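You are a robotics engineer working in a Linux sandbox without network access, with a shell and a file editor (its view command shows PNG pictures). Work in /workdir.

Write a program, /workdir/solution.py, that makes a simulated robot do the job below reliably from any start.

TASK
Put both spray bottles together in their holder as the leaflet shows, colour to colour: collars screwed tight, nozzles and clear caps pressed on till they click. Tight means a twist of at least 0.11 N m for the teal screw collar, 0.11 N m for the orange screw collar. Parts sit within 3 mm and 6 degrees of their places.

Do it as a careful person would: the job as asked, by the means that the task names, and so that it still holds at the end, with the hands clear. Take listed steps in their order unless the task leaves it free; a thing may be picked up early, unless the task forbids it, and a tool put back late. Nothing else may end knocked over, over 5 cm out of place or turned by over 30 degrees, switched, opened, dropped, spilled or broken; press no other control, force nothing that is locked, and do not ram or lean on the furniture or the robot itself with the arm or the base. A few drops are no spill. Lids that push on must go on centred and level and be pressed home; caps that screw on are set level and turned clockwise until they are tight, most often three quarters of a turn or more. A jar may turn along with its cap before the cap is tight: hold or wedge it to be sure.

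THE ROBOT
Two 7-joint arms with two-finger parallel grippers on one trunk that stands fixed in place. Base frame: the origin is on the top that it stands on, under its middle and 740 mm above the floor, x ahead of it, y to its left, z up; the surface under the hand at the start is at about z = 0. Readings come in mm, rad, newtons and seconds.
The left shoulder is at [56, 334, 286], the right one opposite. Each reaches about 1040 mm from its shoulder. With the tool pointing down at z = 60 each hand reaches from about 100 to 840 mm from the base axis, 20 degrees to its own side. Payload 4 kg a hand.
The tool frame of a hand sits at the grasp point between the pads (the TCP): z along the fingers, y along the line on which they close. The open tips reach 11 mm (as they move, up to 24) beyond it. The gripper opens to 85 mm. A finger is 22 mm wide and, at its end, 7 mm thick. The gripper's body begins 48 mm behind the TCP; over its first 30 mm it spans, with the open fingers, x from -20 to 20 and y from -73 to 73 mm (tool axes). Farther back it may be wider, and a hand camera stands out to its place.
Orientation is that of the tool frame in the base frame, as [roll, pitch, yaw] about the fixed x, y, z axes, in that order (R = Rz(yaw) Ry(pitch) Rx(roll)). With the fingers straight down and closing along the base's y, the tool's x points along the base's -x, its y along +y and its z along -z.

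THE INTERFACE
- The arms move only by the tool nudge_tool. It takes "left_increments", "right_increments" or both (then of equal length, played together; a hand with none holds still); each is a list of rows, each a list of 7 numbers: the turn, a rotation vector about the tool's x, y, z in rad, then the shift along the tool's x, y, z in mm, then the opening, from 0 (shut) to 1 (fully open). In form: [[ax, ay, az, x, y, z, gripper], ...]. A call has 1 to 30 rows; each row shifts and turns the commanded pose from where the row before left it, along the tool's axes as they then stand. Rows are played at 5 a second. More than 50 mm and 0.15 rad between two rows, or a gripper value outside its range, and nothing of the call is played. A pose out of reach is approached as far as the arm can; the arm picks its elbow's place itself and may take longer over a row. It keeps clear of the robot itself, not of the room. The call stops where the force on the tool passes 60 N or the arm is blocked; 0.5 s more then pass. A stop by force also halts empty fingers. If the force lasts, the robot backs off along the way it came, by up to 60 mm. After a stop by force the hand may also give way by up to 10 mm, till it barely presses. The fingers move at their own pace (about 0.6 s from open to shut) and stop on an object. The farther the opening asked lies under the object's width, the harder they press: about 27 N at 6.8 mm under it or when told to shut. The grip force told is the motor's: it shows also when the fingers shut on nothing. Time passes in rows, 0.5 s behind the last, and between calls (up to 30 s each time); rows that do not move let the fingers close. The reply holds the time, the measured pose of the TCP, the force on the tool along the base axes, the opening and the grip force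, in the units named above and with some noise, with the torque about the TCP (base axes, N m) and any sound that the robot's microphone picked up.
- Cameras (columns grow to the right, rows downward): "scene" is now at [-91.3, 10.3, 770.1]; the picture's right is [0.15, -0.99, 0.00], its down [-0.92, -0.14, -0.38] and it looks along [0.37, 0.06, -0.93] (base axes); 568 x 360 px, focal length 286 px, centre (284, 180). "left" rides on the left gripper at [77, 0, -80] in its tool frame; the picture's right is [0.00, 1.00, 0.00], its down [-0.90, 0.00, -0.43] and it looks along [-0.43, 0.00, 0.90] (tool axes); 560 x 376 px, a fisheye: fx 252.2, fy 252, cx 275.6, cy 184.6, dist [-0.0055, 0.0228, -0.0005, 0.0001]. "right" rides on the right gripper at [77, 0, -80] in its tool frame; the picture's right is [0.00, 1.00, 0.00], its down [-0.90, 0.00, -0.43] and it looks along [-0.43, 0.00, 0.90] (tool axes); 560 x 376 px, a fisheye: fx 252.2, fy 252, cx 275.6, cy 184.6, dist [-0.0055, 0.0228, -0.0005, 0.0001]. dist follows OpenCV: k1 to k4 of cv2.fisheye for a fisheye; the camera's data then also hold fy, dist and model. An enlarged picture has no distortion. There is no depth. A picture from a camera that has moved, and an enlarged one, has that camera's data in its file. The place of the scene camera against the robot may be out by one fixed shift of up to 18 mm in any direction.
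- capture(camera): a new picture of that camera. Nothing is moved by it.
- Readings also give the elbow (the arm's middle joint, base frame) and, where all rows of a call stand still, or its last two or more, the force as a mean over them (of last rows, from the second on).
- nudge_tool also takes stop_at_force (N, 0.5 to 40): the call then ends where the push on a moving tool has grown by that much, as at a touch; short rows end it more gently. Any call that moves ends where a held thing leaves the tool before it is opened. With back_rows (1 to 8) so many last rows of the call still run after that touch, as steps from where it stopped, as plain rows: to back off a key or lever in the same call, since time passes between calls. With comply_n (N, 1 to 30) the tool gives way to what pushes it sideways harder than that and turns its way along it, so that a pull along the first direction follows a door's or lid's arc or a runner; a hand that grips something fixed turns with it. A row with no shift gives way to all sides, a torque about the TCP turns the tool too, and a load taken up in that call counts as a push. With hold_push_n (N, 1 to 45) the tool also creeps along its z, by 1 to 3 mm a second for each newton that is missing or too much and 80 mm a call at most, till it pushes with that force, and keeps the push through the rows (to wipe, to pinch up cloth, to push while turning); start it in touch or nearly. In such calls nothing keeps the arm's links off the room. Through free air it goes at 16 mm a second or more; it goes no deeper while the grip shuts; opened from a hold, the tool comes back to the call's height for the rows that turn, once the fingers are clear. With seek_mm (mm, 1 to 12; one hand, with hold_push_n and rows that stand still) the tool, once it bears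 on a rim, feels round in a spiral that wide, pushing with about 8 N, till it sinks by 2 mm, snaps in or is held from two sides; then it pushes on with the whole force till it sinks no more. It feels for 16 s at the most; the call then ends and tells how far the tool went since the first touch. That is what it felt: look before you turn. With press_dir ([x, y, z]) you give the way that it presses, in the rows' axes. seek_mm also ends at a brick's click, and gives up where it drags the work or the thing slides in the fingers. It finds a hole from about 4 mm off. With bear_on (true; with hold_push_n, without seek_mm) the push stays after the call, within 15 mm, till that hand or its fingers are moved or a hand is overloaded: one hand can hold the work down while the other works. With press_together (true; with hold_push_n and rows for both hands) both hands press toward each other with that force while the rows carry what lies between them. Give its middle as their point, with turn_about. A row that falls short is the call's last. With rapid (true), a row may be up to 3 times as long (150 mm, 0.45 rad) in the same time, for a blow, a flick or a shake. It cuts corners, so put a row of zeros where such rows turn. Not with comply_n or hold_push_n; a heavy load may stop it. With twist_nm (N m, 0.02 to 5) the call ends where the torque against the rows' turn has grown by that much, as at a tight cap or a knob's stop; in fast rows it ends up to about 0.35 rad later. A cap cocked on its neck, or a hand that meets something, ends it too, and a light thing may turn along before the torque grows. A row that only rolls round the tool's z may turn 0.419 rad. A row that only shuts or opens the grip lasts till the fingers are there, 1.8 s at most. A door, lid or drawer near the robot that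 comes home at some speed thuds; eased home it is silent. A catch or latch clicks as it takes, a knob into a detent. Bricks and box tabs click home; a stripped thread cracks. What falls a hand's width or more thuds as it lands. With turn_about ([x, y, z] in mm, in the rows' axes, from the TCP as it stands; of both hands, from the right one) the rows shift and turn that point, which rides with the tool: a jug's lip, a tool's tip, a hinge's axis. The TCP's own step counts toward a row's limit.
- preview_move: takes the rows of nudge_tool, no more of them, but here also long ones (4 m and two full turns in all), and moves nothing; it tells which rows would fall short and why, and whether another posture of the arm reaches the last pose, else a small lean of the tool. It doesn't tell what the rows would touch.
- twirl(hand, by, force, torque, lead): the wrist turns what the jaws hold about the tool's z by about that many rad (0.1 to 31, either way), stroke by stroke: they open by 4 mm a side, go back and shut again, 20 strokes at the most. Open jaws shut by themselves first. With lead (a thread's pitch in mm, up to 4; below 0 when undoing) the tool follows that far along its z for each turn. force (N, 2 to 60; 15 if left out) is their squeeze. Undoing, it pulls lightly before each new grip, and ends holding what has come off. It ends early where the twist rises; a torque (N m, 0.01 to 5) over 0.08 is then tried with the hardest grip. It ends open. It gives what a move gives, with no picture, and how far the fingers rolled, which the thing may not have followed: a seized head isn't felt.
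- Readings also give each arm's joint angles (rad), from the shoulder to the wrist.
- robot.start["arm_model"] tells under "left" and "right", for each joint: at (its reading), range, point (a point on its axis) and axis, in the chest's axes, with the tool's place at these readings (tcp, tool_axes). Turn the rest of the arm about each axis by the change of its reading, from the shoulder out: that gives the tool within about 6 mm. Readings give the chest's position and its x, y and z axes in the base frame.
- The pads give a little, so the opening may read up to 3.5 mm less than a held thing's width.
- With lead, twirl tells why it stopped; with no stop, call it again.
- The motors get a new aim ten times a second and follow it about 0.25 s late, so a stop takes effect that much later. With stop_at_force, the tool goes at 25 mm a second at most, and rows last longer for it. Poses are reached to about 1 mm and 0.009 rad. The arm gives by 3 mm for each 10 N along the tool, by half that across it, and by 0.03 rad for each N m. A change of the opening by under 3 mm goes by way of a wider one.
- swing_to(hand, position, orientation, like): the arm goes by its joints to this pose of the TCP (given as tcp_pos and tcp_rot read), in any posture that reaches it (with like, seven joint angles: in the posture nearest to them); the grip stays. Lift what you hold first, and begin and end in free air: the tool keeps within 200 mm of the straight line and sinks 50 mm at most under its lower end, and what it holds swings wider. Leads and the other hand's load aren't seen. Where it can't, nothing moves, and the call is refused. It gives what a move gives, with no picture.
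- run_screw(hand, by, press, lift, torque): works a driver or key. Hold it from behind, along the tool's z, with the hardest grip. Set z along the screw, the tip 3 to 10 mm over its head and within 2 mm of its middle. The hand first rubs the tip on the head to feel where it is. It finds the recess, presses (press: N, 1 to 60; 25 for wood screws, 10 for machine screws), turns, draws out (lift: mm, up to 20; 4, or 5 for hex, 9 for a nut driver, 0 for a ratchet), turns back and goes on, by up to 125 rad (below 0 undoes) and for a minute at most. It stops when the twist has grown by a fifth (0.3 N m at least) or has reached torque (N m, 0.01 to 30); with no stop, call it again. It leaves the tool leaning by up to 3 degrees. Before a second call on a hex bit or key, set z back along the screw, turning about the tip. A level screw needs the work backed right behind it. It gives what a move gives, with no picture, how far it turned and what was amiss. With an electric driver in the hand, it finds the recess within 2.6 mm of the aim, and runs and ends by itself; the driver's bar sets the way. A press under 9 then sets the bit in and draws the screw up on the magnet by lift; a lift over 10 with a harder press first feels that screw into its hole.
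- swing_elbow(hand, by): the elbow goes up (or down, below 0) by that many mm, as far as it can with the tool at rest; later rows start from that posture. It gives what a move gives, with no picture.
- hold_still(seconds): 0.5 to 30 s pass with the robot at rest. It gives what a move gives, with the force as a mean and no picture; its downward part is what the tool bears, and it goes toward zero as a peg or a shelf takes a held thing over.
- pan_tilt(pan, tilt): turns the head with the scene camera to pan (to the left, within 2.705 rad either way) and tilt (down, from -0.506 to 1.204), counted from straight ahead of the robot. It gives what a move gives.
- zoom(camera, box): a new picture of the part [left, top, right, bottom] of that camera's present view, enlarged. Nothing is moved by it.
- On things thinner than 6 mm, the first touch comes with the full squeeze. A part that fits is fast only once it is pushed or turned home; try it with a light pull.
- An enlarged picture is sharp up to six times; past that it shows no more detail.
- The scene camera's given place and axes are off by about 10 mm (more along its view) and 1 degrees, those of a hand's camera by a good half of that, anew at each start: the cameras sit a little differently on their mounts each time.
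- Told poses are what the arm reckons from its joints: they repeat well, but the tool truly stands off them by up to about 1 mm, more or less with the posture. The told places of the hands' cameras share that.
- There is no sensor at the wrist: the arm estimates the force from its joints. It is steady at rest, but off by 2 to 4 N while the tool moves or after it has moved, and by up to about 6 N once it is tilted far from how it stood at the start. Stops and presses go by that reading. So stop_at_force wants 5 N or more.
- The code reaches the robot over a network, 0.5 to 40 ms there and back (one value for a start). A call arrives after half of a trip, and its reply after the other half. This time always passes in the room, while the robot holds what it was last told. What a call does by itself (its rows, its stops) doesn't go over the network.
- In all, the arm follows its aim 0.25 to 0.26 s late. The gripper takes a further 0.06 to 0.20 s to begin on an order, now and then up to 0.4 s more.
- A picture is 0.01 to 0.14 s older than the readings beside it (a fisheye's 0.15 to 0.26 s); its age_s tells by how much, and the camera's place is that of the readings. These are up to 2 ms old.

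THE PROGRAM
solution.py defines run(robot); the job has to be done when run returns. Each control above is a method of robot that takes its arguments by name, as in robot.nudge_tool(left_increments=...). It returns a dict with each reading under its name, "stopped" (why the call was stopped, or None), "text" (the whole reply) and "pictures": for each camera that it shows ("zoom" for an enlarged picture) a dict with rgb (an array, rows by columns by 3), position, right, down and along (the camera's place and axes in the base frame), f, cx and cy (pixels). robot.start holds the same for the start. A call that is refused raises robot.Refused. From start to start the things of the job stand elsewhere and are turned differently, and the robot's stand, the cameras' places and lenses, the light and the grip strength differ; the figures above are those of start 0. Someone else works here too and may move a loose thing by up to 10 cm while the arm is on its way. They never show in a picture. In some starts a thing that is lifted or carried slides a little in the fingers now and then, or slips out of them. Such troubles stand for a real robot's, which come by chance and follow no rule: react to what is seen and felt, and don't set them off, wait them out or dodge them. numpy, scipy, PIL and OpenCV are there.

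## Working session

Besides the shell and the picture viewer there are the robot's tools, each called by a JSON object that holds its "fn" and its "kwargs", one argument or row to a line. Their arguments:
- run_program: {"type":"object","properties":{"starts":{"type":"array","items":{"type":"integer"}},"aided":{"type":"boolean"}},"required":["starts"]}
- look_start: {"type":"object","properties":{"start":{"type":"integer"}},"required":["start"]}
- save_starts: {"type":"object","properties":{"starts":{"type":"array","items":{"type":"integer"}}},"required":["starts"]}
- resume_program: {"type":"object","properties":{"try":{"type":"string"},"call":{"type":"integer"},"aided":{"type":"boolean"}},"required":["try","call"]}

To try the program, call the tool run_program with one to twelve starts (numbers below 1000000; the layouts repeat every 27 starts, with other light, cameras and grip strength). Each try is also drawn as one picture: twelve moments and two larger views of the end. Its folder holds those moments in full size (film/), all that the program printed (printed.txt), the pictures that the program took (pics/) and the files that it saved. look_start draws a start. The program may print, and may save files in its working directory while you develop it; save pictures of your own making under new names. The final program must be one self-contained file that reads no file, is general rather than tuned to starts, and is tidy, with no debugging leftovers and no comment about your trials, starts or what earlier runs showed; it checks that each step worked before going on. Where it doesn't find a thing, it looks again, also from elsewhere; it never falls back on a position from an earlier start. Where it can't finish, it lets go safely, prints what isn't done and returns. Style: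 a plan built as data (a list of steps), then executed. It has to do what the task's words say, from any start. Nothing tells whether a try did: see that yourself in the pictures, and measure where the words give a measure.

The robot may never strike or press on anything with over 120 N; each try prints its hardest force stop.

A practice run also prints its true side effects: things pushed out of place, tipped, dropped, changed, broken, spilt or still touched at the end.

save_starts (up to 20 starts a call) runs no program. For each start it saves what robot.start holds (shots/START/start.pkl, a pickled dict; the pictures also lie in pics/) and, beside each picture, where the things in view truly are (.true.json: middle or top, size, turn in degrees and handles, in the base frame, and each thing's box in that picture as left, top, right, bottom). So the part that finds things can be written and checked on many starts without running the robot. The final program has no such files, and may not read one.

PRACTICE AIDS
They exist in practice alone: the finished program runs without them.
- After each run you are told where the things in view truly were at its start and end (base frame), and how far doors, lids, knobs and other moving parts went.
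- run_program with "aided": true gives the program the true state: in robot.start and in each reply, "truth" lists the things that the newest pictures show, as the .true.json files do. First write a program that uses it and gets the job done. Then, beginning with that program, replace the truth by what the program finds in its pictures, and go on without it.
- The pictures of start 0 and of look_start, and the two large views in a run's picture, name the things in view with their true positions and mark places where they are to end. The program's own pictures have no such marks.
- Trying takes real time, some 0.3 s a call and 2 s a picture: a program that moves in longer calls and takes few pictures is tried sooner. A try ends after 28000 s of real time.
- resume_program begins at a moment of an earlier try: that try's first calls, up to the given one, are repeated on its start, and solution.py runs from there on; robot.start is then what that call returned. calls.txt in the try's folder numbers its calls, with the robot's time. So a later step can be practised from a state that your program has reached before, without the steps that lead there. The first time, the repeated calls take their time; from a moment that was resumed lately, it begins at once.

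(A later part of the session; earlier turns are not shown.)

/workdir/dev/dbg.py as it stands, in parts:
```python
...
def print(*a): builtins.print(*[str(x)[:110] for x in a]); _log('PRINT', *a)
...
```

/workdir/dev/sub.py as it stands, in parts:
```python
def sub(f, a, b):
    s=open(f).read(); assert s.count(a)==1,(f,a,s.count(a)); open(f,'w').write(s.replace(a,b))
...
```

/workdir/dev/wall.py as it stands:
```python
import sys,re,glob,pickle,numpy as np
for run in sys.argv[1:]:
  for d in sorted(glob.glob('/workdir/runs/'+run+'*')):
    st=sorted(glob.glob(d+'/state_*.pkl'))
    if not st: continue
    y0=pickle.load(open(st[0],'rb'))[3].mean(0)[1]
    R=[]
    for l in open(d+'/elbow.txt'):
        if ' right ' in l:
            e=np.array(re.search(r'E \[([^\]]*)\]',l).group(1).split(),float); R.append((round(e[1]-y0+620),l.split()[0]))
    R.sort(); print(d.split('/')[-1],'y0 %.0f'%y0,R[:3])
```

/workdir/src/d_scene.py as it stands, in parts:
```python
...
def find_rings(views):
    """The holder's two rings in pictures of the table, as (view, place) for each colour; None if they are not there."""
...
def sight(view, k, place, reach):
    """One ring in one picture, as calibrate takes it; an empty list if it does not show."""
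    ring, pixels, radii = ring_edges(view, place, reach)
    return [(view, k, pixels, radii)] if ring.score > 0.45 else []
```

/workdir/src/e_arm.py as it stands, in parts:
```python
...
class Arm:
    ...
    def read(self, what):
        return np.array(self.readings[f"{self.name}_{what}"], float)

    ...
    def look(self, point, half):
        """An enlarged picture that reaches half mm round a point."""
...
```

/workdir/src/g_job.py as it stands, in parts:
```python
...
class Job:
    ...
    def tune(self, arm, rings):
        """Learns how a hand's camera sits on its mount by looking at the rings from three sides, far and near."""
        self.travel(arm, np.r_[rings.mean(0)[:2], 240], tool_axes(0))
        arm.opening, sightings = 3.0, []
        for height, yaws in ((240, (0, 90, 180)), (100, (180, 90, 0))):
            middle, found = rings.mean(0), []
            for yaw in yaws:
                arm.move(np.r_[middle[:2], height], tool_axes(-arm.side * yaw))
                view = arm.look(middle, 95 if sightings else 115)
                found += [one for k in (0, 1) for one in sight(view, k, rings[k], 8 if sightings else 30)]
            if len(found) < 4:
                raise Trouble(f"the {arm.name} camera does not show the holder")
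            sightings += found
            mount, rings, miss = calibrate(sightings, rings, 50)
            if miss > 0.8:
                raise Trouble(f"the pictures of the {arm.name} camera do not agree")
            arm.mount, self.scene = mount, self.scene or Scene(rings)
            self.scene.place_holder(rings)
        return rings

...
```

View /workdir/tmp/m.png

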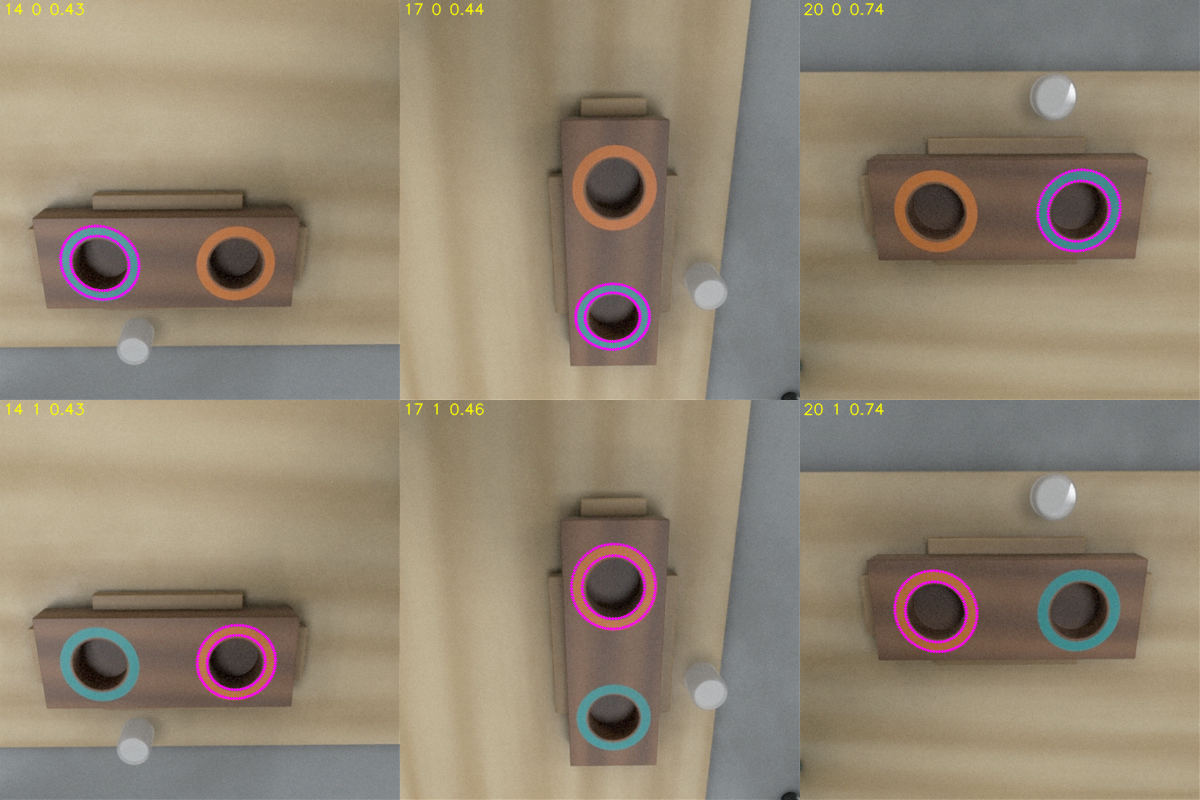

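```bash
cd /workdir && cat > tmp/ed.py <<'E'
exec(open('dev/sub.py').read())
sub(G,'''                view = arm.look(middle, 95 if sightings else 115)
                found += [one for k in (0, 1) for one in sight(view, k, rings[k], 8 if sightings else 30)]
''','''                view = arm.look(middle, 95 if sightings else 130)
                seen = None if sightings else find_rings([view])
                for k in (0, 1):
                    found += sight(view, k, seen[k][1], 8) if seen else sight(view, k, rings[k], 8 if sightings else 35)
''')
E
python3 tmp/ed.py && cat dev/sub.py && grep -l leant runs/045*/log.txt; python3 dev/wall.py 045; for r in runs/045*; do echo $r; cat $r/printed.txt | grep -v "^\[" | head -20; done
```

```text
def sub(f, a, b):
    s=open(f).read(); assert s.count(a)==1,(f,a,s.count(a)); open(f,'w').write(s.replace(a,b))
def between(f, a, z, b):
    s=open(f).read(); assert s.count(a)==1,(f,a,s.count(a)); i=s.index(a); j=s.index(z,i+1); open(f,'w').write(s[:i]+b+s[j:])
A,B,C,D,E,F,G=['/workdir/src/'+n+'.py' for n in 'a_head b_shapes c_vision d_scene e_arm f_grasp g_job'.split()]
045_start77 y0 45 [(239, '518'), (240, '87'), (241, '1050')]
045_start81 y0 95 [(187, '546'), (187, '547'), (189, '557')]
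045_start84 y0 95 [(173, '542'), (173, '543'), (181, '538')]
045_start85 y0 -54 [(252, '578'), (252, '579'), (276, '573')]
045_start88 y0 -4 [(108, '574'), (108, '575'), (135, '569')]
045_start89 y0 -5 [(263, '52'), (263, '53'), (265, '56')]
045_start90 y0 45 [(229, '482'), (229, '483'), (230, '478')]
045_start91 y0 96 [(188, '443'), (189, '621'), (190, '2')]
045_start92 y0 145 [(123, '56'), (123, '57'), (124, '52')]
045_start94 y0 -56 [(276, '92'), (276, '93'), (295, '87')]
045_start98 y0 143 [(141, '444'), (142, '559'), (142, '87')]
runs/045_start77
stand the orange bottle in the orange ring: the orange bottle does not sit right on the orange stack
set the orange collar on the orange bottle: the orange collar does not sit right on the orange stack
press a nozzle onto the orange bottle: the nozzle does not sit right on the orange stack
press a nozzle onto the orange bottle: the nozzle has left the fingers
press a nozzle onto the orange bottle: the right arm fell short (stopped in row 2 (right hand): the held thing
press a nozzle onto the orange bottle: the nozzle could not be turned upright
press a cap onto the teal bottle: the cap is no longer where it was
Both spray bottles are put together.
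runs/045_start81
Both spray bottles are put together.
runs/045_start83
find the holder and the parts: the left camera does not show the holder
find the holder and the parts: the left camera does not show the holder
find the holder and the parts: the left camera does not show the holder
Not done: stand the teal bottle in the teal ring; stand the orange bottle in the orange ring; put a pump into 
runs/045_start84
press a cap onto the teal bottle: the cap is no longer where it was
Both spray bottles are put together.
runs/045_start85
press a nozzle onto the orange bottle: the nozzle is no longer where it was
Both spray bottles are put together.
runs/045_start88
set the teal collar on the teal bottle: the teal collar is no longer where it was
Both spray bottles are put together.
runs/045_start89
Both spray bottles are put together.
runs/045_start90
press a nozzle onto the orange bottle: the nozzle has left the fingers
press a nozzle onto the orange bottle: the right arm fell short (stopped (right hand): the held thing left the
press a cap onto the teal bottle: the cap has left the fingers
Both spray bottles are put together.
runs/045_start91
press a nozzle onto the teal bottle: the nozzle is no longer where it was
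press a nozzle onto the teal bottle: the nozzle is no longer where it was
Both spray bottles are put together.
runs/045_start92
set the orange collar on the orange bottle: the orange collar does not sit right on the orange stack
Both spray bottles are put together.
runs/045_start94
press a nozzle onto the orange bottle: the nozzle does not sit right on the orange stack
Both spray bottles are put together.
runs/045_start98
put a pump into the teal bottle: the pump has left the fingers
put a pump into the orange bottle: the left arm has no way there
Both spray bottles are put together.
```

```bash
cd /workdir && cat lg.sh dev/wall.py; grep -n "" runs/045_start88/log.txt | grep -E "^[0-9]+:\[?5(6[0-9]|7[0-9]|8[0-5])" | cut -c1-220 | head -50; head -30 runs/045_start88/log.txt | cut -c1-200
```

```text
#!/bin/bash
# compact log: lg.sh RUN from to
sed -E 's/ ?T\(\[[^)]*\)//g; s/Pose//g; s/ +/ /g; s/\[ /[/g; s/ \]/]/g; s/the force on the tool changed by as much as was asked.*/FORCE/; s/stop_at_force/saf/' /workdir/runs/$1/log.txt | sed -n "${2:-1},${3:-9999}p" | cut -c1-${4:-190}
import sys,re,glob,pickle,numpy as np
for run in sys.argv[1:]:
  for d in sorted(glob.glob('/workdir/runs/'+run+'*')):
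    st=sorted(glob.glob(d+'/state_*.pkl'))
    if not st: continue
    y0=pickle.load(open(st[0],'rb'))[3].mean(0)[1]
    R=[]
    for l in open(d+'/elbow.txt'):
        if ' right ' in l:
            e=np.array(re.search(r'E \[([^\]]*)\]',l).group(1).split(),float); R.append((round(e[1]-y0+620),l.split()[0]))
    R.sort(); print(d.split('/')[-1],'y0 %.0f'%y0,R[:3])
   0.0 #0 === STEP find the holder and the parts real 0
  28.3 #12    left [296.1 -17.7 239.5] F [1.2, 1.8, -2.2] w 2.0 g 0.1  
  35.5 #20 calibrate 6 [ 3.16 -4.07  4.54] [-4.96 -2.95 -1.85] miss 0.12
  44.3 #29 calibrate 11 [ 3.15 -2.92  4.67] [-1.02 -2.77 -2.72] miss 0.13
  44.3 #29 tune  [[ 3.15 -2.92  4.67 -0.   -0.   -0.  ] [[290.59  40.38  37.  ] [290.4  -49.65  37.  ]]]
  56.9 #33    right [290.3  -4.5 239.6] F [2.0, 0.9, 0.4] w 3.6 g 0.0  
  64.2 #41 calibrate 6 [ 1.78 -4.03  5.36] [3.39 2.07 1.48] miss 0.13
  73.1 #50 calibrate 11 [ 2.88 -3.7   5.44] [ 4.55 -1.36 -0.19] miss 0.12
  73.1 #50 tune  [[ 2.88 -3.7   5.44  0.   -0.   -0.  ] [[291.06  40.63  37.  ] [291.18 -49.41  37.  ]]]
  73.1 #50 calibrate 2 [ -6.23   4.23 -14.52] [-0.63 -8.72  9.54] miss 0.26
  73.1 #50 get_ready  [pump Pose([366.47 245.04  68.  ] t0.0 h0 s0.00) m1.00 pump Pose([ 365.11 -254.96   68.  ] t0.0 h0 s0.00) m1.00 orange collar Pose([ 424.63 -444.03   10.88] t3.2 h112 s0.67) m0.5
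  73.1 #50 === STEP stand the teal bottle in the teal ring real 203
 107.5 #58 inspect teal bottle Pose([447.31  -8.78  58.05] t0.4 h116 s0.60) m0.37 -> teal bottle Pose([448.51  -9.74  58.  ] t0.0 h174 s0.76) m1.00 T([447.0, -10.0, 58.0] t0) T([408.0, 71.0, 58.0] t0)
 107.5 #58 choose_grasp  Grasp(right [448.51  -9.74  88.  ] x[0.71 0.71 0.  ] z[ 0. -0. -1.] o51 c10)
 112.5 #62 lastlook Pose([448.41  -9.73  58.  ] t0.0 h161 s0.71) shift [-0.09  0.01 -0.  ]
 116.9 #65    right [448.4  -9.6  87.6] F [1.4, 0.1, 1.6] w 51.1 g 0.1 {'stop_at_force': 8} 
 118.5 #66    right [448.4  -9.6  87.7] F [0.9, 0.6, 1.9] w 34.0 g 34.2  
 127.7 #73 look_at_stack  right teal Top37.0 Pose([291.52  40.3   36.52] t0.2 h101 s0.94) T([290.0, 40.0, 229.0] t0) T([408.0, 71.0, 58.0] t0) T([365.0, -255.0, 68.0] t0) T([365.0, 245.0, 68.0] t0) T(
 127.7 #74 look_at_load Pose([-0.02  0.   29.7 ] t179.9 h-180 s0.71) -> Pose([-0.23  0.42 29.9 ] t180.0 h-13 s0.70) world Pose([291.26  40.11 229.2 ] t0.1 h79 s0.70)T([290.0, 40.0, 229.0] t0) T([408.0
 132.4 #77    right [291.2  40.1  93.6] F [1.4, 0.7, 3.4] w 34.0 g 33.5 {'stop_at_force': 7} 
 132.4 #77 lower_in  None
 133.8 #78    right [291.2  40.3  92.6] F [0.9, 0.2, -0.1] w 45.6 g 0.1  
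 141.7 #86 look_at_stack  right teal Top64.0 Pose([291.61  39.46  63.79] t0.3 h61 s0.73) T([291.0, 40.0, 64.0] t0) T([408.0, 71.0, 58.0] t0) T([365.0, -255.0, 68.0] t0) T([365.0, 245.0, 68.0] t0) T([4
 141.7 #86 === STEP stand the orange bottle in the orange ring real 349
 152.2 #93 inspect orange bottle Pose([408.81  71.33  56.94] t0.1 h151 s0.70) m0.47 -> orange bottle Pose([409.28  71.22  58.  ] t0.0 h161 s0.75) m1.00 T([291.0, 40.0, 64.0] t0) T([408.0, 71.0, 58.0] 
 152.2 #93 choose_grasp  Grasp(right [409.28  71.22  88.  ] x[0.71 0.71 0.  ] z[ 0. -0. -1.] o51 c11)
 156.8 #95 NEWPOS orange sock [579. 462.   4.] None None
 157.7 #97 lastlook Pose([409.41  71.35  58.  ] t0.0 h154 s0.72) shift [ 0.13  0.13 -0.  ]
 162.0 #100    right [409.6  71.3  87.8] F [0.0, 2.2, 0.2] w 51.1 g 0.1 {'stop_at_force': 8} 
 163.7 #101    right [409.4  71.2  87.7] F [-0.4, 2.0, 0.6] w 33.5 g 34.3  
```

```bash
cd /workdir && cat dev/dbg.py
```

```text
# ======== development logging (not part of the final program)
import sys, builtins, time, pickle, traceback, os
np.set_printoptions(precision=2, suppress=True, linewidth=200)
_LOG = open('log.txt', 'w'); _S = {'t': 0, 'n': 0, 'truth': {}, 'pic': 0, 'real': time.time(), 'looks': []}
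def _log(*a): builtins.print('%6.1f #%d' % (_S['t'], _S['n']), *a, file=_LOG, flush=True)
def print(*a): builtins.print(*[str(x)[:110] for x in a]); _log('PRINT', *a)
def _f(x):
    if isinstance(x, Pose): return 'Pose(%s t%.1f h%.0f s%.2f)' % (x.middle, x.tilt, np.degrees(np.arctan2(x.axis[1], x.axis[0])), x.score)
    if isinstance(x, Thing): return '%s %s m%.2f' % (x.kind.name, _f(x.pose), x.merit)
    if isinstance(x, Arm): return x.name
    if isinstance(x, Kind): return x.name
    if isinstance(x, Top): return 'Top%.1f' % (x.foot + x.shape.height / 2)
    if isinstance(x, Grasp): return 'Grasp(%s %s x%s z%s o%.0f c%.0f)' % (x.arm.name, x.position, x.axes[:, 0], x.axes[:, 2], x.opening, x.cost)
    if isinstance(x, (Seat, Job, Scene, View, Shape)): return ''
    if isinstance(x, (list, tuple)): return '[' + ' '.join(_f(y) for y in x) + ']'
    return str(x).replace('\n', '')
def _tr(name):
    w = name.split()[-1]
    return ' '.join('T(%s t%s)' % (t['centre'], t.get('tilt')) for t in _S['last'] if w in t['name'] and 'holder' not in t['name'] and 'leaflet' not in t['name'])
def _wrap(owner, name, show=lambda a, r: _f(r), before=None):
    f = owner[name] if isinstance(owner, dict) else getattr(owner, name)
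    def g(*a, **k):
        b = before(a) if before else ''
        r = f(*a, **k); _log(name, b, show(a, r)); return r
    if isinstance(owner, dict): owner[name] = g
    else: setattr(owner, name, g)
_wrap(Job, 'inspect', lambda a, r: _f(r) + ' ' + _tr(a[1].kind.name), lambda a: _f(a[1]) + ' ->')
_wrap(Job, 'look_at_stack', lambda a, r: ' '.join(map(_f, a[1:4])) + ' ' + _f(r) + ' ' + ' '.join(_tr(n) for n in ('bottle', 'tube', 'collar', 'nozzle', 'cap')))
_wrap(Job, 'look_at_load', lambda a, r: _f(a[1].load.pose) + ' world ' + _f(a[1].load_pose()) + _tr(a[1].load.kind.name.replace('pump', 'tube')), lambda a: _f(a[1].load.pose) + ' ->')
_wrap(Job, 'press_on'); _wrap(Job, 'lower_in'); _wrap(Job, 'push_on'); _wrap(Job, 'tune', lambda a, r: _f([a[1].mount, r]))
_wrap(Job, 'survey', lambda a, r: _f(a[0].scene.loose)); _wrap(Job, 'get_ready', lambda a, r: _f(a[0].scene.loose))
_wrap(globals(), 'choose_grasp'); _wrap(globals(), 'choose_resting_place', lambda a, r: _f([r[0], r[1][:, 2], r[2]]))
_fit = fit
def fit(shape, guess, views, play, *a, **k):
    r = _fit(shape, guess, views, play, *a, **k)
    if traceback.extract_stack(limit=2)[0].name in ('pick', 'steady'): _log('lastlook', _f(r), 'shift', r.middle - guess.middle)
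    return r
_pin = Job.pinpoint
def _pinpoint(shape, guess, views, shows, *a, **k):
    r = _pin(shape, guess, views, shows, *a, **k)
    fr = sys._getframe(3)
    if False:
        top = fr.f_locals['seat'].result
        q = _pin(top.shape, top.shape.standing(guess.middle, top.foot), views, lambda p: p[:, 2] > top.perch - .5, (0, 3, 7), (2, 2, 3, .05, .05, .05))
        _log('absent', _f(top), _f(q))
    return r
Job.pinpoint = staticmethod(_pinpoint)
_stroke = Job.stroke
def _rel(arm):
    T = _S['last']; p = arm.place()[0]
    near = lambda w: min((t for t in T if w in t['name'] and 'holder' not in t['name'] and 'leaflet' not in t['name']), key=lambda t: gap(t['centre'], p), default=None)
    c, b = near('collar'), near('bottle')
    return (c['yaw'] - b['yaw']) % 360 if c and b else None
def _st(arm, by, **feel):
    _stroke(arm, by, **feel)
    if by < 5 and _S['last0']: arm.robot.capture(camera=arm.name); _log('STROKE %.2f' % by, 'rel', _rel(arm))
Job.stroke = staticmethod(_st)
_cal = calibrate
def calibrate(*a):
    r = _cal(*a); _log('calibrate', len(a[0]), r[0][:3], r[0][3:] * 1000, 'miss %.2f' % r[2]); return r
_attempt = attempt
def attempt(job, text, action, tries=8):
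    _log('=== STEP', text, 'real %.0f' % (time.time() - _S['real']))
    if os.environ.get('X') is None and job.scene: pickle.dump((text, job.head_mount, [a.mount for a in job.arms], np.array(list(job.scene.rings.values())), [(t.kind.name, t.pose.middle, t.pose.axis, t.merit, t.perch) for t in job.scene.loose], [(t.kind.name, t.pose.middle, t.pose.axis, t.merit, t.perch, t.stack) for t in job.scene.built]), open('state_%d.pkl' % _S['n'], 'wb'))
    return _attempt(job, text, action, tries)
class _Robot:
    def __init__(s, robot): s.r = robot; s.start = robot.start; _S['last0'] = 'truth' in robot.start; s.Refused = robot.Refused
    def __getattr__(s, name):
        def f(**k):
            _S['n'] += 1
            try: r = getattr(s.r, name)(**k)
            except s.Refused as e: _S['n'] -= 1; _log('REFUSED', name, k.get('hand'), np.array(k.get('position', [0])), np.array(k.get('like', [0])), str(e)[:80]); raise
            _S['t'] = r.get('time_s', _S['t']); _S['last'] = r.get('truth', [])
            for t in _S['last']:
                seen = _S['truth'].setdefault(t['name'], []); c = np.array(t['centre'])
                if c[2] < 60 and all(np.linalg.norm(c - o) > 4 for o in seen):
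                    if _S['n'] > 12: _log('NEWPOS', t['name'], c, t.get('tilt'), t.get('yaw'))
                    seen.append(c)
            extra = [l[:200] for l in r['text'].split('\n') if l and not l.startswith(('hardest press', 'stops so far', 'time_s', 'left_', 'right_', 'chest', 'head pan', 'left joints', 'right joints'))]
            h = k.get('hand') or ('left' if 'left_increments' in k else 'right')
            if name == 'zoom':
                z = r['pictures']['zoom']; _S['looks'].append((_S['n'], k['camera'], {q: v for q, v in z.items() if q != 'rgb'}))
            if name in ('nudge_tool', 'swing_to'):
                print_e = open('elbow.txt', 'a'); builtins.print(_S['n'], name[:5], h, np.array(r[h + '_tcp_pos']), np.array(r[h + '_tcp_rot']), 'E', np.array(r[h + '_elbow']), 'J', np.array(r[h + '_joint angles']), file=print_e); print_e.close()
                rows = k.get(h + '_increments', [[0]]); key = (h, 'w')
                if extra or len(k) > 1 and name == 'nudge_tool' or (len(rows) == 1 and name == 'nudge_tool' and _S.get(key) != rows[0][-1]):
                    _log('  ', h, np.array(r[h + '_tcp_pos']), 'F', r[h + '_wrist_force'], 'w', r[h + '_width'], 'g', r[h + '_grip_force'], {q: v for q, v in k.items() if 'incr' not in q and name == 'nudge_tool'} or '', extra or '')
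                if name == 'nudge_tool': _S[key] = rows[0][-1]
            return r
        return f
_run = run
def run(robot):
    try: _run(_Robot(robot))
    finally:
        _log('END real %.0f' % (time.time() - _S['real'])); pickle.dump(_S['looks'], open('looks.pkl', 'wb'))
```

```bash
cd /workdir && awk '$1>=564 && $1<=582' runs/045_start88/elbow.txt | cut -c1-200; grep -E " #5(5[0-9]|6[0-9]|7[0-9]|8[0-9]) " runs/045_start88/log.txt | cut -c1-200
```

```text
564 swing right [ 287.2 -374.2  204. ] [-3.14  0.    0.42] E [  43.1 -332.9  706.2] J [-0.13 -0.04  0.07  2.27  0.    0.91  0.61]
565 nudge right [ 287.2 -374.2  204. ] [-3.14  0.    0.41] E [  43.1 -332.9  706.2] J [-0.13 -0.04  0.07  2.27  0.    0.91  0.61]
567 swing right [ 287.1 -385.8  246.3] [ 3.14  0.43 -1.64] E [  78.9 -350.1  706.1] J [-0.62  0.07  0.09  2.11 -0.36  1.26 -0.76]
568 nudge right [ 287.4 -385.4  206.4] [ 3.14  0.44 -1.64] E [ 101.1 -372.   702.9] J [-0.71  0.14  0.    2.19 -0.38  1.12 -0.7 ]
569 nudge right [ 286.8 -385.8   53.5] [ 3.14  0.44 -1.64] E [ 218.9 -488.9  642.2] J [-0.76  0.56 -0.07  2.38 -0.61  0.56 -0.36]
570 nudge right [ 287.1 -385.8   53.8] [ 3.14  0.43 -1.64] E [ 219.  -488.3  642.1] J [-0.76  0.56 -0.07  2.38 -0.61  0.56 -0.36]
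572 nudge right [ 287.  -387.    53.7] [ 3.14  0.43 -1.64] E [ 219.  -489.2  642. ] J [-0.76  0.56 -0.07  2.37 -0.61  0.56 -0.36]
573 nudge right [ 287.  -386.9   53.6] [ 3.14  0.43 -1.64] E [ 219.  -489.2  642. ] J [-0.76  0.56 -0.07  2.37 -0.61  0.56 -0.36]
574 nudge right [ 286.4 -387.4   27.9] [ 3.14  0.44 -1.64] E [ 235.  -515.9  619.9] J [-0.79  0.65 -0.11  2.38 -0.66  0.46 -0.29]
575 nudge right [ 286.4 -387.4   28. ] [ 3.14  0.43 -1.64] E [ 235.  -515.9  619.9] J [-0.79  0.65 -0.11  2.38 -0.67  0.46 -0.29]
576 nudge right [ 285.9 -387.2  208.6] [ 3.14  0.43 -1.64] E [ 100.  -370.1  702.9] J [-0.7   0.13  0.02  2.18 -0.38  1.13 -0.7 ]
577 nudge right [ 286.1 -387.3  208.3] [ 3.14  0.44 -1.64] E [ 100.1 -370.9  702.9] J [-0.7   0.14  0.02  2.18 -0.38  1.13 -0.7 ]
579 nudge right [ 286.  -387.3  247.7] [ 3.14  0.43 -1.64] E [  78.  -352.1  706.1] J [-0.69  0.07  0.02  2.1  -0.36  1.27 -0.76]
580 swing right [ 371.1 -536.3  207. ] [-3.1  -0.29 -1.15] E [ 103. -359.  703.] J [-0.48  0.12 -0.02  2.14  0.25  0.64 -0.86]
581 swing right [ 566.7 -481.8  259. ] [-3.12 -0.77 -0.36] E [ 141.9 -355.   698.1] J [-0.24  0.2   0.03  2.13  0.71  0.06 -0.78]
582 swing right [ 621.  -223.2  292.8] [ 2.99 -0.99  0.69] E [ 178.  -341.8  690.1] J [-0.05  0.29  0.01  2.1   1.24 -0.5  -0.78]
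 812.0 #550 inspect nozzle Pose([325.38 396.1    7.29] t91.7 h135 s0.50) m0.29 -> None T([291.0, 39.0, 135.0] t0)
 816.4 #559 survey  [nozzle Pose([ 174.06 -328.43    7.38] t89.9 h101 s0.43) m0.23 nozzle Pose([ 289.68 -235.47   16.36] t90.0 h116 s0.42) m0.21 nozzle Pose([ 450.18 -240.84   15.48] t179.6 h144 s0.40
 850.7 #566 inspect nozzle Pose([ 287.29 -374.32    7.31] t91.6 h-94 s0.72) m0.57 -> nozzle Pose([ 288.13 -376.42    7.4 ] t90.0 h-94 s0.69) m1.00 T([286.0, -376.0, 7.0] t90) T([291.0, 39.0, 135.0] t0
 850.7 #566 choose_grasp  Grasp(right [ 287.49 -385.89   27.9 ] x[-0.06 -0.9  -0.42] z[ 0.03  0.42 -0.91] o32 c90)
 860.3 #571 lastlook Pose([ 287.31 -377.57    7.39] t90.0 h-94 s0.85) shift [-0.83 -1.16 -0.01]
 863.7 #574    right [ 286.4 -387.4   27.9] F [1.5, 0.3, 0.4] w 32.5 g 0.1 {'stop_at_force': 8} 
 864.8 #575    right [ 286.4 -387.4   28. ] F [1.0, 0.3, 0.6] w 14.4 g 29.1  
 867.6 #578 look_at_load Pose([-0.29  0.   22.85] t114.9 h0 s0.85) -> Pose([-0.37 -0.02 22.24] t114.9 h-0 s0.82) world Pose([ 286.73 -377.59  188.3 ] t90.1 h-94 s0.82)T([286.0, -376.0, 188.0] t90) T([
 867.6 #578 choose_grasp  Grasp(right [420.82   4.89  35.5 ] x[0.71 0.71 0.  ] z[ 0. -0. -1.] o32 c10)
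 867.6 #578 choose_resting_place  [[420.13 -14.17  32.03] [ 0.03  0.87 -0.5 ] nozzle Pose([420.82   4.89  15.5 ] t0.0 h0 s0.00) m2.00]
 868.7 #579 REFUSED swing_to right [420.13 -14.17 281.53] [ 0.14  0.37  0.    2.08  1.81 -1.07 -0.8 ] it found no way there; nothing moved
 881.2 #585 NEWPOS black spray nozzle [420.   5.  31.] 5 -168.0
 884.1 #587 NEWPOS black spray nozzle [420.   5.  19.] 5 -168.0
 884.1 #587    right [420.  -14.2  31.5] F [2.5, 1.9, -0.6] w 14.4 g 28.8 {'stop_at_force': 6} 
 885.7 #588    right [420.1 -14.3  32. ] F [1.5, 1.1, -1.5] w 26.4 g 0.1  
```

```bash
cd /workdir && for r in 045_start92 045_start94 045_start77; do echo == $r; grep -n "does not sit" runs/$r/log.txt | cut -c1-100; done; n=$(grep -n "does not sit" runs/045_start92/log.txt | head -1 | cut -d: -f1); ./lg.sh 045_start92 $((n-14)) $((n+12)) 220;  n=$(grep -n "does not sit" runs/045_start94/log.txt | head -1 | cut -d: -f1); ./lg.sh 045_start94 $((n-14)) $((n+10)) 220
```

```text
== 045_start92
152: 641.7 #425 PRINT set the orange collar on the orange bottle: the orange collar does not sit rig
== 045_start94
218: 901.5 #604 PRINT press a nozzle onto the orange bottle: the nozzle does not sit right on the or
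== 045_start77
38: 191.7 #122 PRINT stand the orange bottle in the orange ring: the orange bottle does not sit righ
137: 592.4 #398 PRINT set the orange collar on the orange bottle: the orange collar does not sit rig
215: 925.6 #619 PRINT press a nozzle onto the orange bottle: the nozzle does not sit right on the or
 579.0 #380 left [296.6 198.8 72.2] F [2.3, -3.7, 1.5] w 54.2 g 0.1 
 592.4 #390 look_at_stack left teal Top112.5 ([287.6 190.95 112.35] t0.8 h118 s0.60)
 592.4 #390 === STEP set the orange collar on the orange bottle real 1378
 604.7 #397 inspect orange collar ([440.92 -27.96 20.36] t1.1 h141 s0.63) m0.52 -> orange collar ([439.78 -28.38 20.] t0.0 h-16 s0.74) m1.00
 604.7 #397 choose_grasp Grasp(left [439.78 -28.38 35.27] x[0.71 -0.71 -0.] z[-0. 0. -1.] o45 c11)
 610.5 #401 lastlook ([439.72 -28.43 20.] t0.0 h-19 s0.74) shift [-0.06 -0.05 0.]
 614.1 #404 left [439.2 -28.2 35.3] F [0.7, -1.1, -0.3] w 45.2 g 0.0 {'saf': 8} 
 615.4 #405 left [439.2 -28.2 35.2] F [2.5, -1.0, 1.3] w 28.1 g 29.5 
 624.5 #412 look_at_stack left orange Top124.0 ([288.05 100.84 123.62] t0.1 h45 s0.79)
 624.5 #413 look_at_load ([0.59 0. 15.2] t179.8 h-180 s0.74) -> ([0.54 0.1 13.39] t179.8 h168 s0.58) world ([290.09 100.32 193.31] t0.1 h51 s0.58)
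 632.4 #416 left [288.1 101.1 134.1] F [1.2, -1.1, 4.0] w 28.1 g 29.3 {'hold_push_n': 5} 
 632.4 #416 press_on False
 633.5 #417 left [287.8 101.3 132.9] F [2.7, -0.5, 1.2] w 40.2 g 0.1 
 641.7 #425 look_at_stack left orange Top120.0 ([288.87 100.81 122.56] t1.3 h-0 s0.60)
 641.7 #425 PRINT set the orange collar on the orange bottle: the orange collar does not sit right on the orange stack
 650.9 #431 look_at_stack left orange Top120.0 ([287.95 100.77 119.7] t0.3 h20 s0.66)
 650.9 #431 === STEP screw the orange collar tight real 1463
 660.4 #436 lastlook ([289.79 100.36 64.04] t0.0 h39 s0.29) shift [0.63 -0.03 0.04]
 663.2 #437 right [296.4 93.6 71.8] F [-3.7, -0.2, -1.2] w 53.8 g 0.0 {'saf': 10} 
 664.7 #438 right [296.2 92.5 72.5] F [-0.7, 0.6, -1.1] w 33.5 g 33.3 
 673.4 #444 look_at_stack left orange Top120.0 ([287. 99.68 119.72] t0.8 h68 s0.67)
 683.2 #449 left [288.3 100.5 130.1] F [5.1, 2.3, 5.3] w 27.7 g 33.1 
 689.7 #451 left [288. 100.6 127.4] F [3.3, -1.9, -0.4] w 36.7 g 0.0 
 698.8 #456 left [288.5 99.9 128.9] F [4.7, -0.6, 0.5] w 27.7 g 33.4 
 705.6 #458 left [288.7 100.6 126.7] F [1.9, -0.5, 0.6] w 36.3 g 0.0 
 714.0 #463 left [288.3 100. 129.2] F [4.0, -0.1, 0.9] w 27.7 g 27.5 
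 720.9 #465 left [289.4 100.7 126.6] F [1.5, -1.3, 2.0] w 36.7 g 0.0 
 846.5 #563 === STEP press a nozzle onto the orange bottle real 2099
 857.9 #570 inspect nozzle ([426.73 -80.74 15.1] t0.7 h75 s0.73) m0.60 -> nozzle ([427.49 -81.47 15.5] t0.0 h126 s0.79) m1.00
 857.9 #570 choose_grasp Grasp(right [427.49 -81.47 35.5] x[0.87 0.5 0.] z[0. -0. -1.] o32 c9)
 863.7 #574 lastlook ([427.8 -80.94 15.5] t0.0 h135 s0.79) shift [0.31 0.53 -0.]
 867.0 #577 right [427.7 -80.8 35.7] F [1.2, -1.0, 1.4] w 31.5 g 0.2 {'saf': 8} 
 868.1 #578 right [427.8 -80.9 35.5] F [1.4, -1.4, 0.6] w 14.4 g 18.5 
 877.0 #585 look_at_stack right orange Top124.0 ([288.82 -101.07 123.83] t0.0 h-83 s0.73)
 877.0 #586 look_at_load ([-0.02 0. 20.] t180.0 h180 s0.79) -> ([-0.02 0. 20.] t180.0 h180 s0.79) world ([290.37 -100.61 186.6] t0.2 h-175 s0.79)
 882.9 #589 right [289.3 -98.9 146.7] F [1.8, -1.3, 13.5] w 14.1 g 16.7 {'hold_push_n': 13} 
 882.9 #589 press_on False
 884.3 #590 NEWPOS black spray nozzle [293. -53. 44.] 0 -16.0
 884.3 #590 right [289.1 -98.6 147.] F [2.2, -1.4, -0.4] w 26.1 g 0.0 ['heard: thud']
 893.3 #598 look_at_stack right orange Top134.5 ([290.38 -94.88 133.36] t1.9 h146 s0.34)
 901.5 #604 look_at_stack right orange Top134.5 ([295.05 -106.29 136.76] t0.4 h-100 s0.35)
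 901.5 #604 PRINT press a nozzle onto the orange bottle: the nozzle does not sit right on the orange stack
 910.4 #610 look_at_stack right orange Top134.5 ([290.19 -94.93 133.3] t1.8 h141 s0.34)
 918.7 #616 look_at_stack right orange Top134.5 ([294.61 -105.81 133.06] t0.5 h139 s0.36)
 941.2 #628 inspect nozzle ([369.07 233.61 16.4] t88.9 h-129 s0.41) m0.30 -> None
 959.2 #636 inspect nozzle ([63.28 -384.52 7.59] t90.8 h118 s0.47) m0.30 -> None
 965.1 #645 survey [nozzle ([109.76 -27.51 7.45] t89.2 h-134 s0.41) m0.26 nozzle ([527.69 319.63 6.56] t178.4 h160 s0.41) m0.25 nozzle ([34.55 264.23 7.15] t89.6 h-145 s0.45) m0.21 nozzle ([197.22 39.31 7.52] t89.9 h55 s
 995.9 #652 inspect nozzle ([291.95 -53.14 43.53] t1.0 h114 s0.72) m0.59 -> nozzle ([292.38 -53.37 43.5] t0.0 h104 s0.79) m1.00
 995.9 #652 choose_grasp Grasp(right [290.38 -56.84 66.66] x[0.5 0.87 -0.] z[0. -0. -1.] o27 c42)
1001.4 #656 lastlook ([292.32 -53.19 43.5] t0.0 h118 s0.77) shift [-0.06 0.19 -0.]
1004.5 #659 right [290.2 -56.8 66.5] F [0.4, 0.4, 2.4] w 26.7 g 0.1 {'saf': 8} 
1005.7 #660 right [290.2 -56.8 66.5] F [0.3, 0.1, 2.2] w 14.4 g 16.5 
```

```bash
cd /workdir && awk '$1>=578 && $1<=591' runs/045_start94/elbow.txt | cut -c1-100; grep -E " #(58[5-9]|590) " runs/045_start94/log.txt | cut -c1-420; cat dev/pics.py; python3 dev/pics.py 045_start94 400 574 582 585 586
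```

```text
578 nudge right [427.8 -80.9  35.5] [3.14 0.   0.52] E [ 287.8 -182.1  606.9] J [ 0.59  0.7   0.    
579 nudge right [427.7 -80.9 206.8] [3.14 0.   0.52] E [ 204.1 -240.1  671. ] J [ 0.59  0.42 -0.01  
580 swing right [ 290.3 -100.7  206.8] [-3.14 -0.   -0.09] E [ 113.  -285.   701.1] J [ 0.79  0.17  
581 nudge right [ 290.5 -100.7  206.6] [-3.14 -0.   -0.09] E [ 113.  -285.   701.1] J [ 0.79  0.17  
583 nudge right [ 290.3 -100.6  206.6] [3.14 0.   1.66] E [ 163.8 -328.1  694.1] J [ 0.09  0.26 -0.8
584 nudge right [ 290.3 -100.6  206.6] [3.14 0.   1.66] E [ 163.8 -328.1  694.1] J [ 0.09  0.26 -0.8
587 nudge right [ 289.1 -101.1  165.8] [-3.14  0.    1.66] E [ 196.1 -316.2  683.9] J [ 0.16  0.34 -
588 nudge right [ 289.2 -101.3  166.5] [-3.14  0.    1.66] E [ 195. -316.  684.] J [ 0.15  0.34 -0.7
589 nudge right [289.3 -98.9 146.7] [3.14 0.   1.66] E [ 210.  -306.9  679. ] J [ 0.2   0.38 -0.75  
590 nudge right [289.1 -98.6 147. ] [3.14 0.   1.66] E [ 209.  -307.   678.9] J [ 0.2   0.38 -0.75  
591 nudge right [ 288.2 -101.4  172.2] [-3.14  0.    1.66] E [ 190.1 -319.   686.1] J [ 0.14  0.33 -
 877.0 #585 look_at_stack  right orange Top124.0 Pose([ 288.82 -101.07  123.83] t0.0 h-83 s0.73) T([290.0, -10.0, 64.0] t0) T([290.0, -101.0, 64.0] t0) T([289.0, -101.0, 80.0] t0) T([289.0, -10.0, 80.0] t0) T([290.0, -10.0, 112.0] t0) T([290.0, -101.0, 112.0] t0) T([290.0, -100.0, 214.0] t2) T([405.0, -345.0, 24.0] t0) T([366.0, 235.0, 24.0] t0)
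 877.0 #586 look_at_load Pose([-0.02  0.   20.  ] t180.0 h180 s0.79) -> Pose([-0.02  0.   20.  ] t180.0 h180 s0.79) world Pose([ 290.37 -100.61  186.6 ] t0.2 h-175 s0.79)T([290.0, -100.0, 214.0] t2)
 882.9 #589    right [289.3 -98.9 146.7] F [1.8, -1.3, 13.5] w 14.1 g 16.7 {'hold_push_n': 13} 
 882.9 #589 press_on  False
 884.3 #590 NEWPOS black spray nozzle [293. -53.  44.] 0 -16.0
 884.3 #590    right [289.1 -98.6 147. ] F [2.2, -1.4, -0.4] w 26.1 g 0.0  ['heard: thud']
# pics.py RUN size n1 n2 ...: montage of the zoom pictures of those calls
exec(open('/workdir/dev/t0.py').read())
run='/workdir/runs/'+sys.argv[1]; S=int(sys.argv[2]); have=[l[0] for l in runlooks(run)]; ims=[]
for n in map(int,sys.argv[3:]):
    n=min(have,key=lambda h:abs(h-n)); im=runview(run,n).rgb[:,:,::-1]; im=cv2.resize(im,(S,S),interpolation=cv2.INTER_AREA); im=(255*(im/255.)**0.75).astype(np.uint8)
    cv2.putText(im,str(n),(3,14),0,0.5,(0,255,255),1,cv2.LINE_AA); ims.append(im)
c=min(len(ims),1300//S); ims+=[ims[0]*0]*(-len(ims)%c)
cv2.imwrite('/workdir/tmp/m.png',np.vstack([np.hstack(ims[i:i+c]) for i in range(0,len(ims),c)]))
```

View /workdir/tmp/m.png

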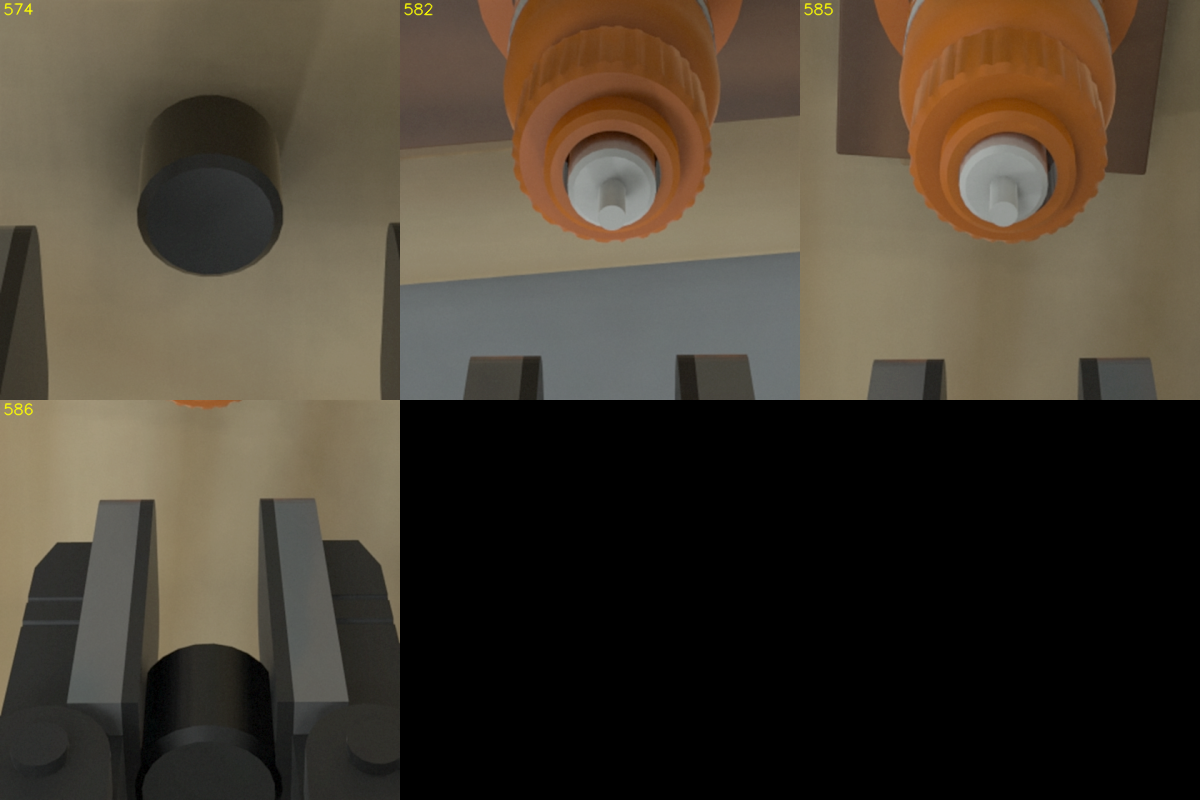

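```bash
cd /workdir && cat > tmp/ld.py <<'E'
import re,glob,sys,numpy as np
num=lambda s: np.array(s.replace(',',' ').split(),float)
tot=0
for d in sorted(glob.glob('runs/04[15]_*')+glob.glob('runs/03[0-9]_*')):
    try: L=open(d+'/log.txt').read().split('\n')
    except: continue
    step=''
    for l in L:
        if '=== STEP' in l: step=l.split('STEP')[1][:40]
        if ' look_at_load ' in l and 'T(' in l:
            tot+=1
            P=re.findall(r'Pose\(\[([^\]]*)\] t([\d.]+) h\S+ s([\d.]+)\)',l)
            w=num(P[2][0]); T=[(num(a),b) for a,b in re.findall(r'T\(\[([^\]]*)\] t(\w+)\)',l)]
            t=min(T,key=lambda t:np.linalg.norm(t[0]-w))
            e=t[0]-w
            if np.linalg.norm(e)>3.5 or P[0]==P[1] or abs(num(P[0][0])-num(P[1][0])).max()>3: print(d[5:],l.split()[1],step,'held',num(P[0][0]),'->',num(P[1][0]),'t',P[1][1],'s',P[1][2],'SAME' if P[0]==P[1] else '','err',e.round(1),'tilt',P[2][1],t[1])
print(tot)
E
python3 tmp/ld.py
```

```text
032_start30 #599  press a nozzle onto the orange bottle r held [-0.16  0.   19.9 ] -> [-0.21  0.27 16.87] t 179.9 s 0.74  err [-0.2 -0.   0.3] tilt 0.3 0
032_start37 #831  press a cap onto the teal bottle real 2 held [-5.16  0.   25.2 ] -> [-5.66 -0.34 28.06] t 52.1 s 0.36  err [ 4.1 -0.1  2.2] tilt 90.0 91
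032_start37 #887  press a cap onto the teal bottle real 2 held [ 0.34  0.   19.8 ] -> [ 0.35  0.53 15.02] t 180.0 s 0.64  err [ 1.   0.8 -0.7] tilt 0.2 0
032_start38 #125  stand the teal bottle in the teal ring  held [ 0.21  0.   30.1 ] -> [ 0.11  0.08 26.81] t 180.0 s 0.42  err [-0.3 -0.2 -2.8] tilt 0.2 1
032_start38 #196  put a pump into the teal bottle real 42 held [ 0.34  0.   60.88] -> [ 0.31  0.13 67.72] t 171.9 s 0.35  err [ 1.1 -0.1  7.6] tilt 8.3 0
032_start38 #655  set the teal collar on the teal bottle  held [-0.37  0.   15.1 ] -> [-0.45  0.3  10.12] t 179.9 s 0.54  err [ 0.2  0.6 -0.6] tilt 0.1 1
032_start40 #69  stand the teal bottle in the teal ring  held [-13.56   0.    19.87] -> [-13.56   0.    19.87] t 59.9 s 0.73 SAME err [ 1.9  0.4 -2.1] tilt 89.9 116
032_start40 #78  stand the teal bottle in the teal ring  held [-13.56   0.    19.87] -> [-14.75  -0.13  13.6 ] t 52.0 s 0.38  err [ 0.3 -0.3 -6.9] tilt 98.4 111
032_start40 #87  stand the teal bottle in the teal ring  held [-14.75  -0.13  13.6 ] -> [-14.75  -0.07  18.02] t 49.8 s 0.47  err [ 1.   1.1 -1.7] tilt 106.3 109
032_start44 #853  press a cap onto the teal bottle real 2 held [ 0.29  0.   20.2 ] -> [ 0.26  0.23 16.38] t 179.9 s 0.66  err [-1.   1.1 -1.4] tilt 0.4 1
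032_start50 #244  set the teal collar on the teal bottle  held [ 0.78  0.   20.08] -> [ 0.76 -0.25 20.51] t 160.0 s 0.48  err [-0.6 -2.1  2.9] tilt 30.3 32
032_start50 #356  set the orange collar on the orange bot held [ 0.32  0.   18.62] -> [-0.59 -0.65 19.17] t 170.0 s 0.57  err [-1.2 -1.9  2.8] tilt 19.6 23
034_start38 #319  put a pump into the orange bottle real  held [25.78  0.    7.73] -> [25.76  0.22  2.69] t 125.5 s 0.42  err [ 1.9  1.3 -1.1] tilt 79.5 77
034_start38 #344  put a pump into the orange bottle real  held [-12.68   0.    28.09] -> [-12.68   0.    28.09] t 114.1 s 0.50 SAME err [ 0.2 -0.1  0.6] tilt 85.8 86
035_start43 #685  press a cap onto the orange bottle real held [ 0.1  0.  20.2] -> [ 0.1  0.  20.2] t 179.9 s 0.63 SAME err [-1.2  0.3  7.7] tilt 0.1 1
035_start64 #800  press a cap onto the teal bottle real 2 held [ 7.43  0.   23.87] -> [ 7.37 -0.11 28.17] t 127.8 s 0.31  err [-0.9  1.9  5.4] tilt 90.0 90
035_start64 #810  press a cap onto the teal bottle real 2 held [ 7.37 -0.11 28.17] -> [ 7.37 -0.11 28.17] t 127.8 s 0.31 SAME err [-1.2  1.8  5.5] tilt 90.0 90
035_start64 #821  press a cap onto the teal bottle real 2 held [ 7.37 -0.11 28.17] -> [ 7.37 -0.11 28.17] t 127.8 s 0.31 SAME err [-1.2  1.8  5.5] tilt 90.0 90
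035_start64 #827  press a cap onto the teal bottle real 2 held [ 7.37 -0.11 28.17] -> [ 7.37 -0.11 28.17] t 127.8 s 0.31 SAME err [-1.2  1.8  5.5] tilt 90.0 90
035_start64 #839  press a cap onto the teal bottle real 2 held [ 7.37 -0.11 28.17] -> [ 7.37 -0.11 28.17] t 127.8 s 0.31 SAME err [-0.7  2.4  5.4] tilt 90.1 90
035_start64 #848  press a cap onto the teal bottle real 2 held [ 7.37 -0.11 28.17] -> [ 7.37 -0.11 28.17] t 127.8 s 0.31 SAME err [-1.1  1.8  5. ] tilt 90.1 90
035_start64 #859  press a cap onto the teal bottle real 2 held [ 7.37 -0.11 28.17] -> [ 7.37 -0.11 28.17] t 127.8 s 0.31 SAME err [-1.1  1.8  5. ] tilt 90.1 90
035_start64 #869  press a cap onto the teal bottle real 2 held [ 7.37 -0.11 28.17] -> [ 7.37 -0.11 28.17] t 127.8 s 0.31 SAME err [-1.3  1.9  5.6] tilt 90.1 90
035_start64 #877  clear the hands real 2813 held [ 7.37 -0.11 28.17] -> [ 7.37 -0.11 28.17] t 127.8 s 0.31 SAME err [-1.3  1.9  5.6] tilt 90.1 90
035_start64 #888  clear the hands real 2813 held [ 7.37 -0.11 28.17] -> [ 7.37 -0.11 28.17] t 127.8 s 0.31 SAME err [-1.7  2.2  4.7] tilt 90.1 90
035_start64 #895  clear the hands real 2813 held [ 7.37 -0.11 28.17] -> [ 7.37 -0.11 28.17] t 127.8 s 0.31 SAME err [-1.7  2.2  4.7] tilt 90.1 90
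035_start64 #904  clear the hands real 2813 held [ 7.37 -0.11 28.17] -> [ 7.37 -0.11 28.17] t 127.8 s 0.31 SAME err [-1.2  1.3  5.5] tilt 90.1 90
035_start64 #911  clear the hands real 2813 held [ 7.37 -0.11 28.17] -> [ 7.37 -0.11 28.17] t 127.8 s 0.31 SAME err [-1.2  1.3  5.5] tilt 90.1 90
035_start64 #918  clear the hands real 2813 held [ 7.37 -0.11 28.17] -> [ 7.37 -0.11 28.17] t 127.8 s 0.31 SAME err [-1.2  1.3  5.5] tilt 90.1 90
035_start64 #927  clear the hands real 2813 held [ 7.37 -0.11 28.17] -> [ 7.37 -0.11 28.17] t 127.8 s 0.31 SAME err [-1.2  1.3  5.5] tilt 90.1 90
035_start64 #937  clear the hands real 2813 held [ 7.37 -0.11 28.17] -> [ 7.37 -0.11 28.17] t 127.8 s 0.31 SAME err [-0.8  2.   4.7] tilt 90.1 90
041_start51 #272  put a pump into the orange bottle real  held [ 0.13  0.   60.98] -> [ 0.13  0.   60.98] t 179.9 s 0.67 SAME err [-1.4  1.9 -0. ] tilt 0.1 1
041_start52 #171  put a pump into the teal bottle real 37 held [ 0.1   0.   60.81] -> [ 0.1   0.   60.81] t 180.0 s 0.62 SAME err [0.8 0.1 1.2] tilt 0.2 1
045_start77 #386  set the orange collar on the orange bot held [ 4.32  0.   16.1 ] -> [ 4.36  0.09 18.44] t 179.8 s 0.54  err [ 1.6 -0.7  3.7] tilt 0.2 1
045_start77 #601  press a nozzle onto the orange bottle r held [ 3.8   0.   20.11] -> [ 3.94 -0.48 23.2 ] t 179.7 s 0.74  err [ 1.  -0.8  3.4] tilt 0.3 0
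045_start91 #74  stand the teal bottle in the teal ring  held [-0.08  0.   30.6 ] -> [-0.24  0.21 26.33] t 179.9 s 0.67  err [-0.3 -0.5  0. ] tilt 0.3 1
045_start91 #355  set the orange collar on the orange bot held [-0.11  0.   15.1 ] -> [-0.23 -0.47 11.91] t 179.9 s 0.60  err [ 0.6 -1.1  0.1] tilt 0.1 0
045_start94 #586  press a nozzle onto the orange bottle r held [-0.02  0.   20.  ] -> [-0.02  0.   20.  ] t 180.0 s 0.79 SAME err [-0.4  0.6 27.4] tilt 0.2 2
045_start98 #256  put a pump into the orange bottle real  held [-12.48   0.    27.31] -> [-12.48   0.    27.31] t 114.7 s 0.65 SAME err [ 0.6  0.5 -0.4] tilt 85.4 85
045_start98 #263  put a pump into the orange bottle real  held [-12.48   0.    27.31] -> [-12.45   0.29  34.92] t 114.7 s 0.50  err [-3.4 -1.3  3.9] tilt 31.1 31
045_start98 #712  press a cap onto the teal bottle real 2 held [ 0.15  0.   20.1 ] -> [ 0.15  0.   20.1 ] t 180.0 s 0.63 SAME err [-1.  -0.6  1.1] tilt 0.2 0
563
```

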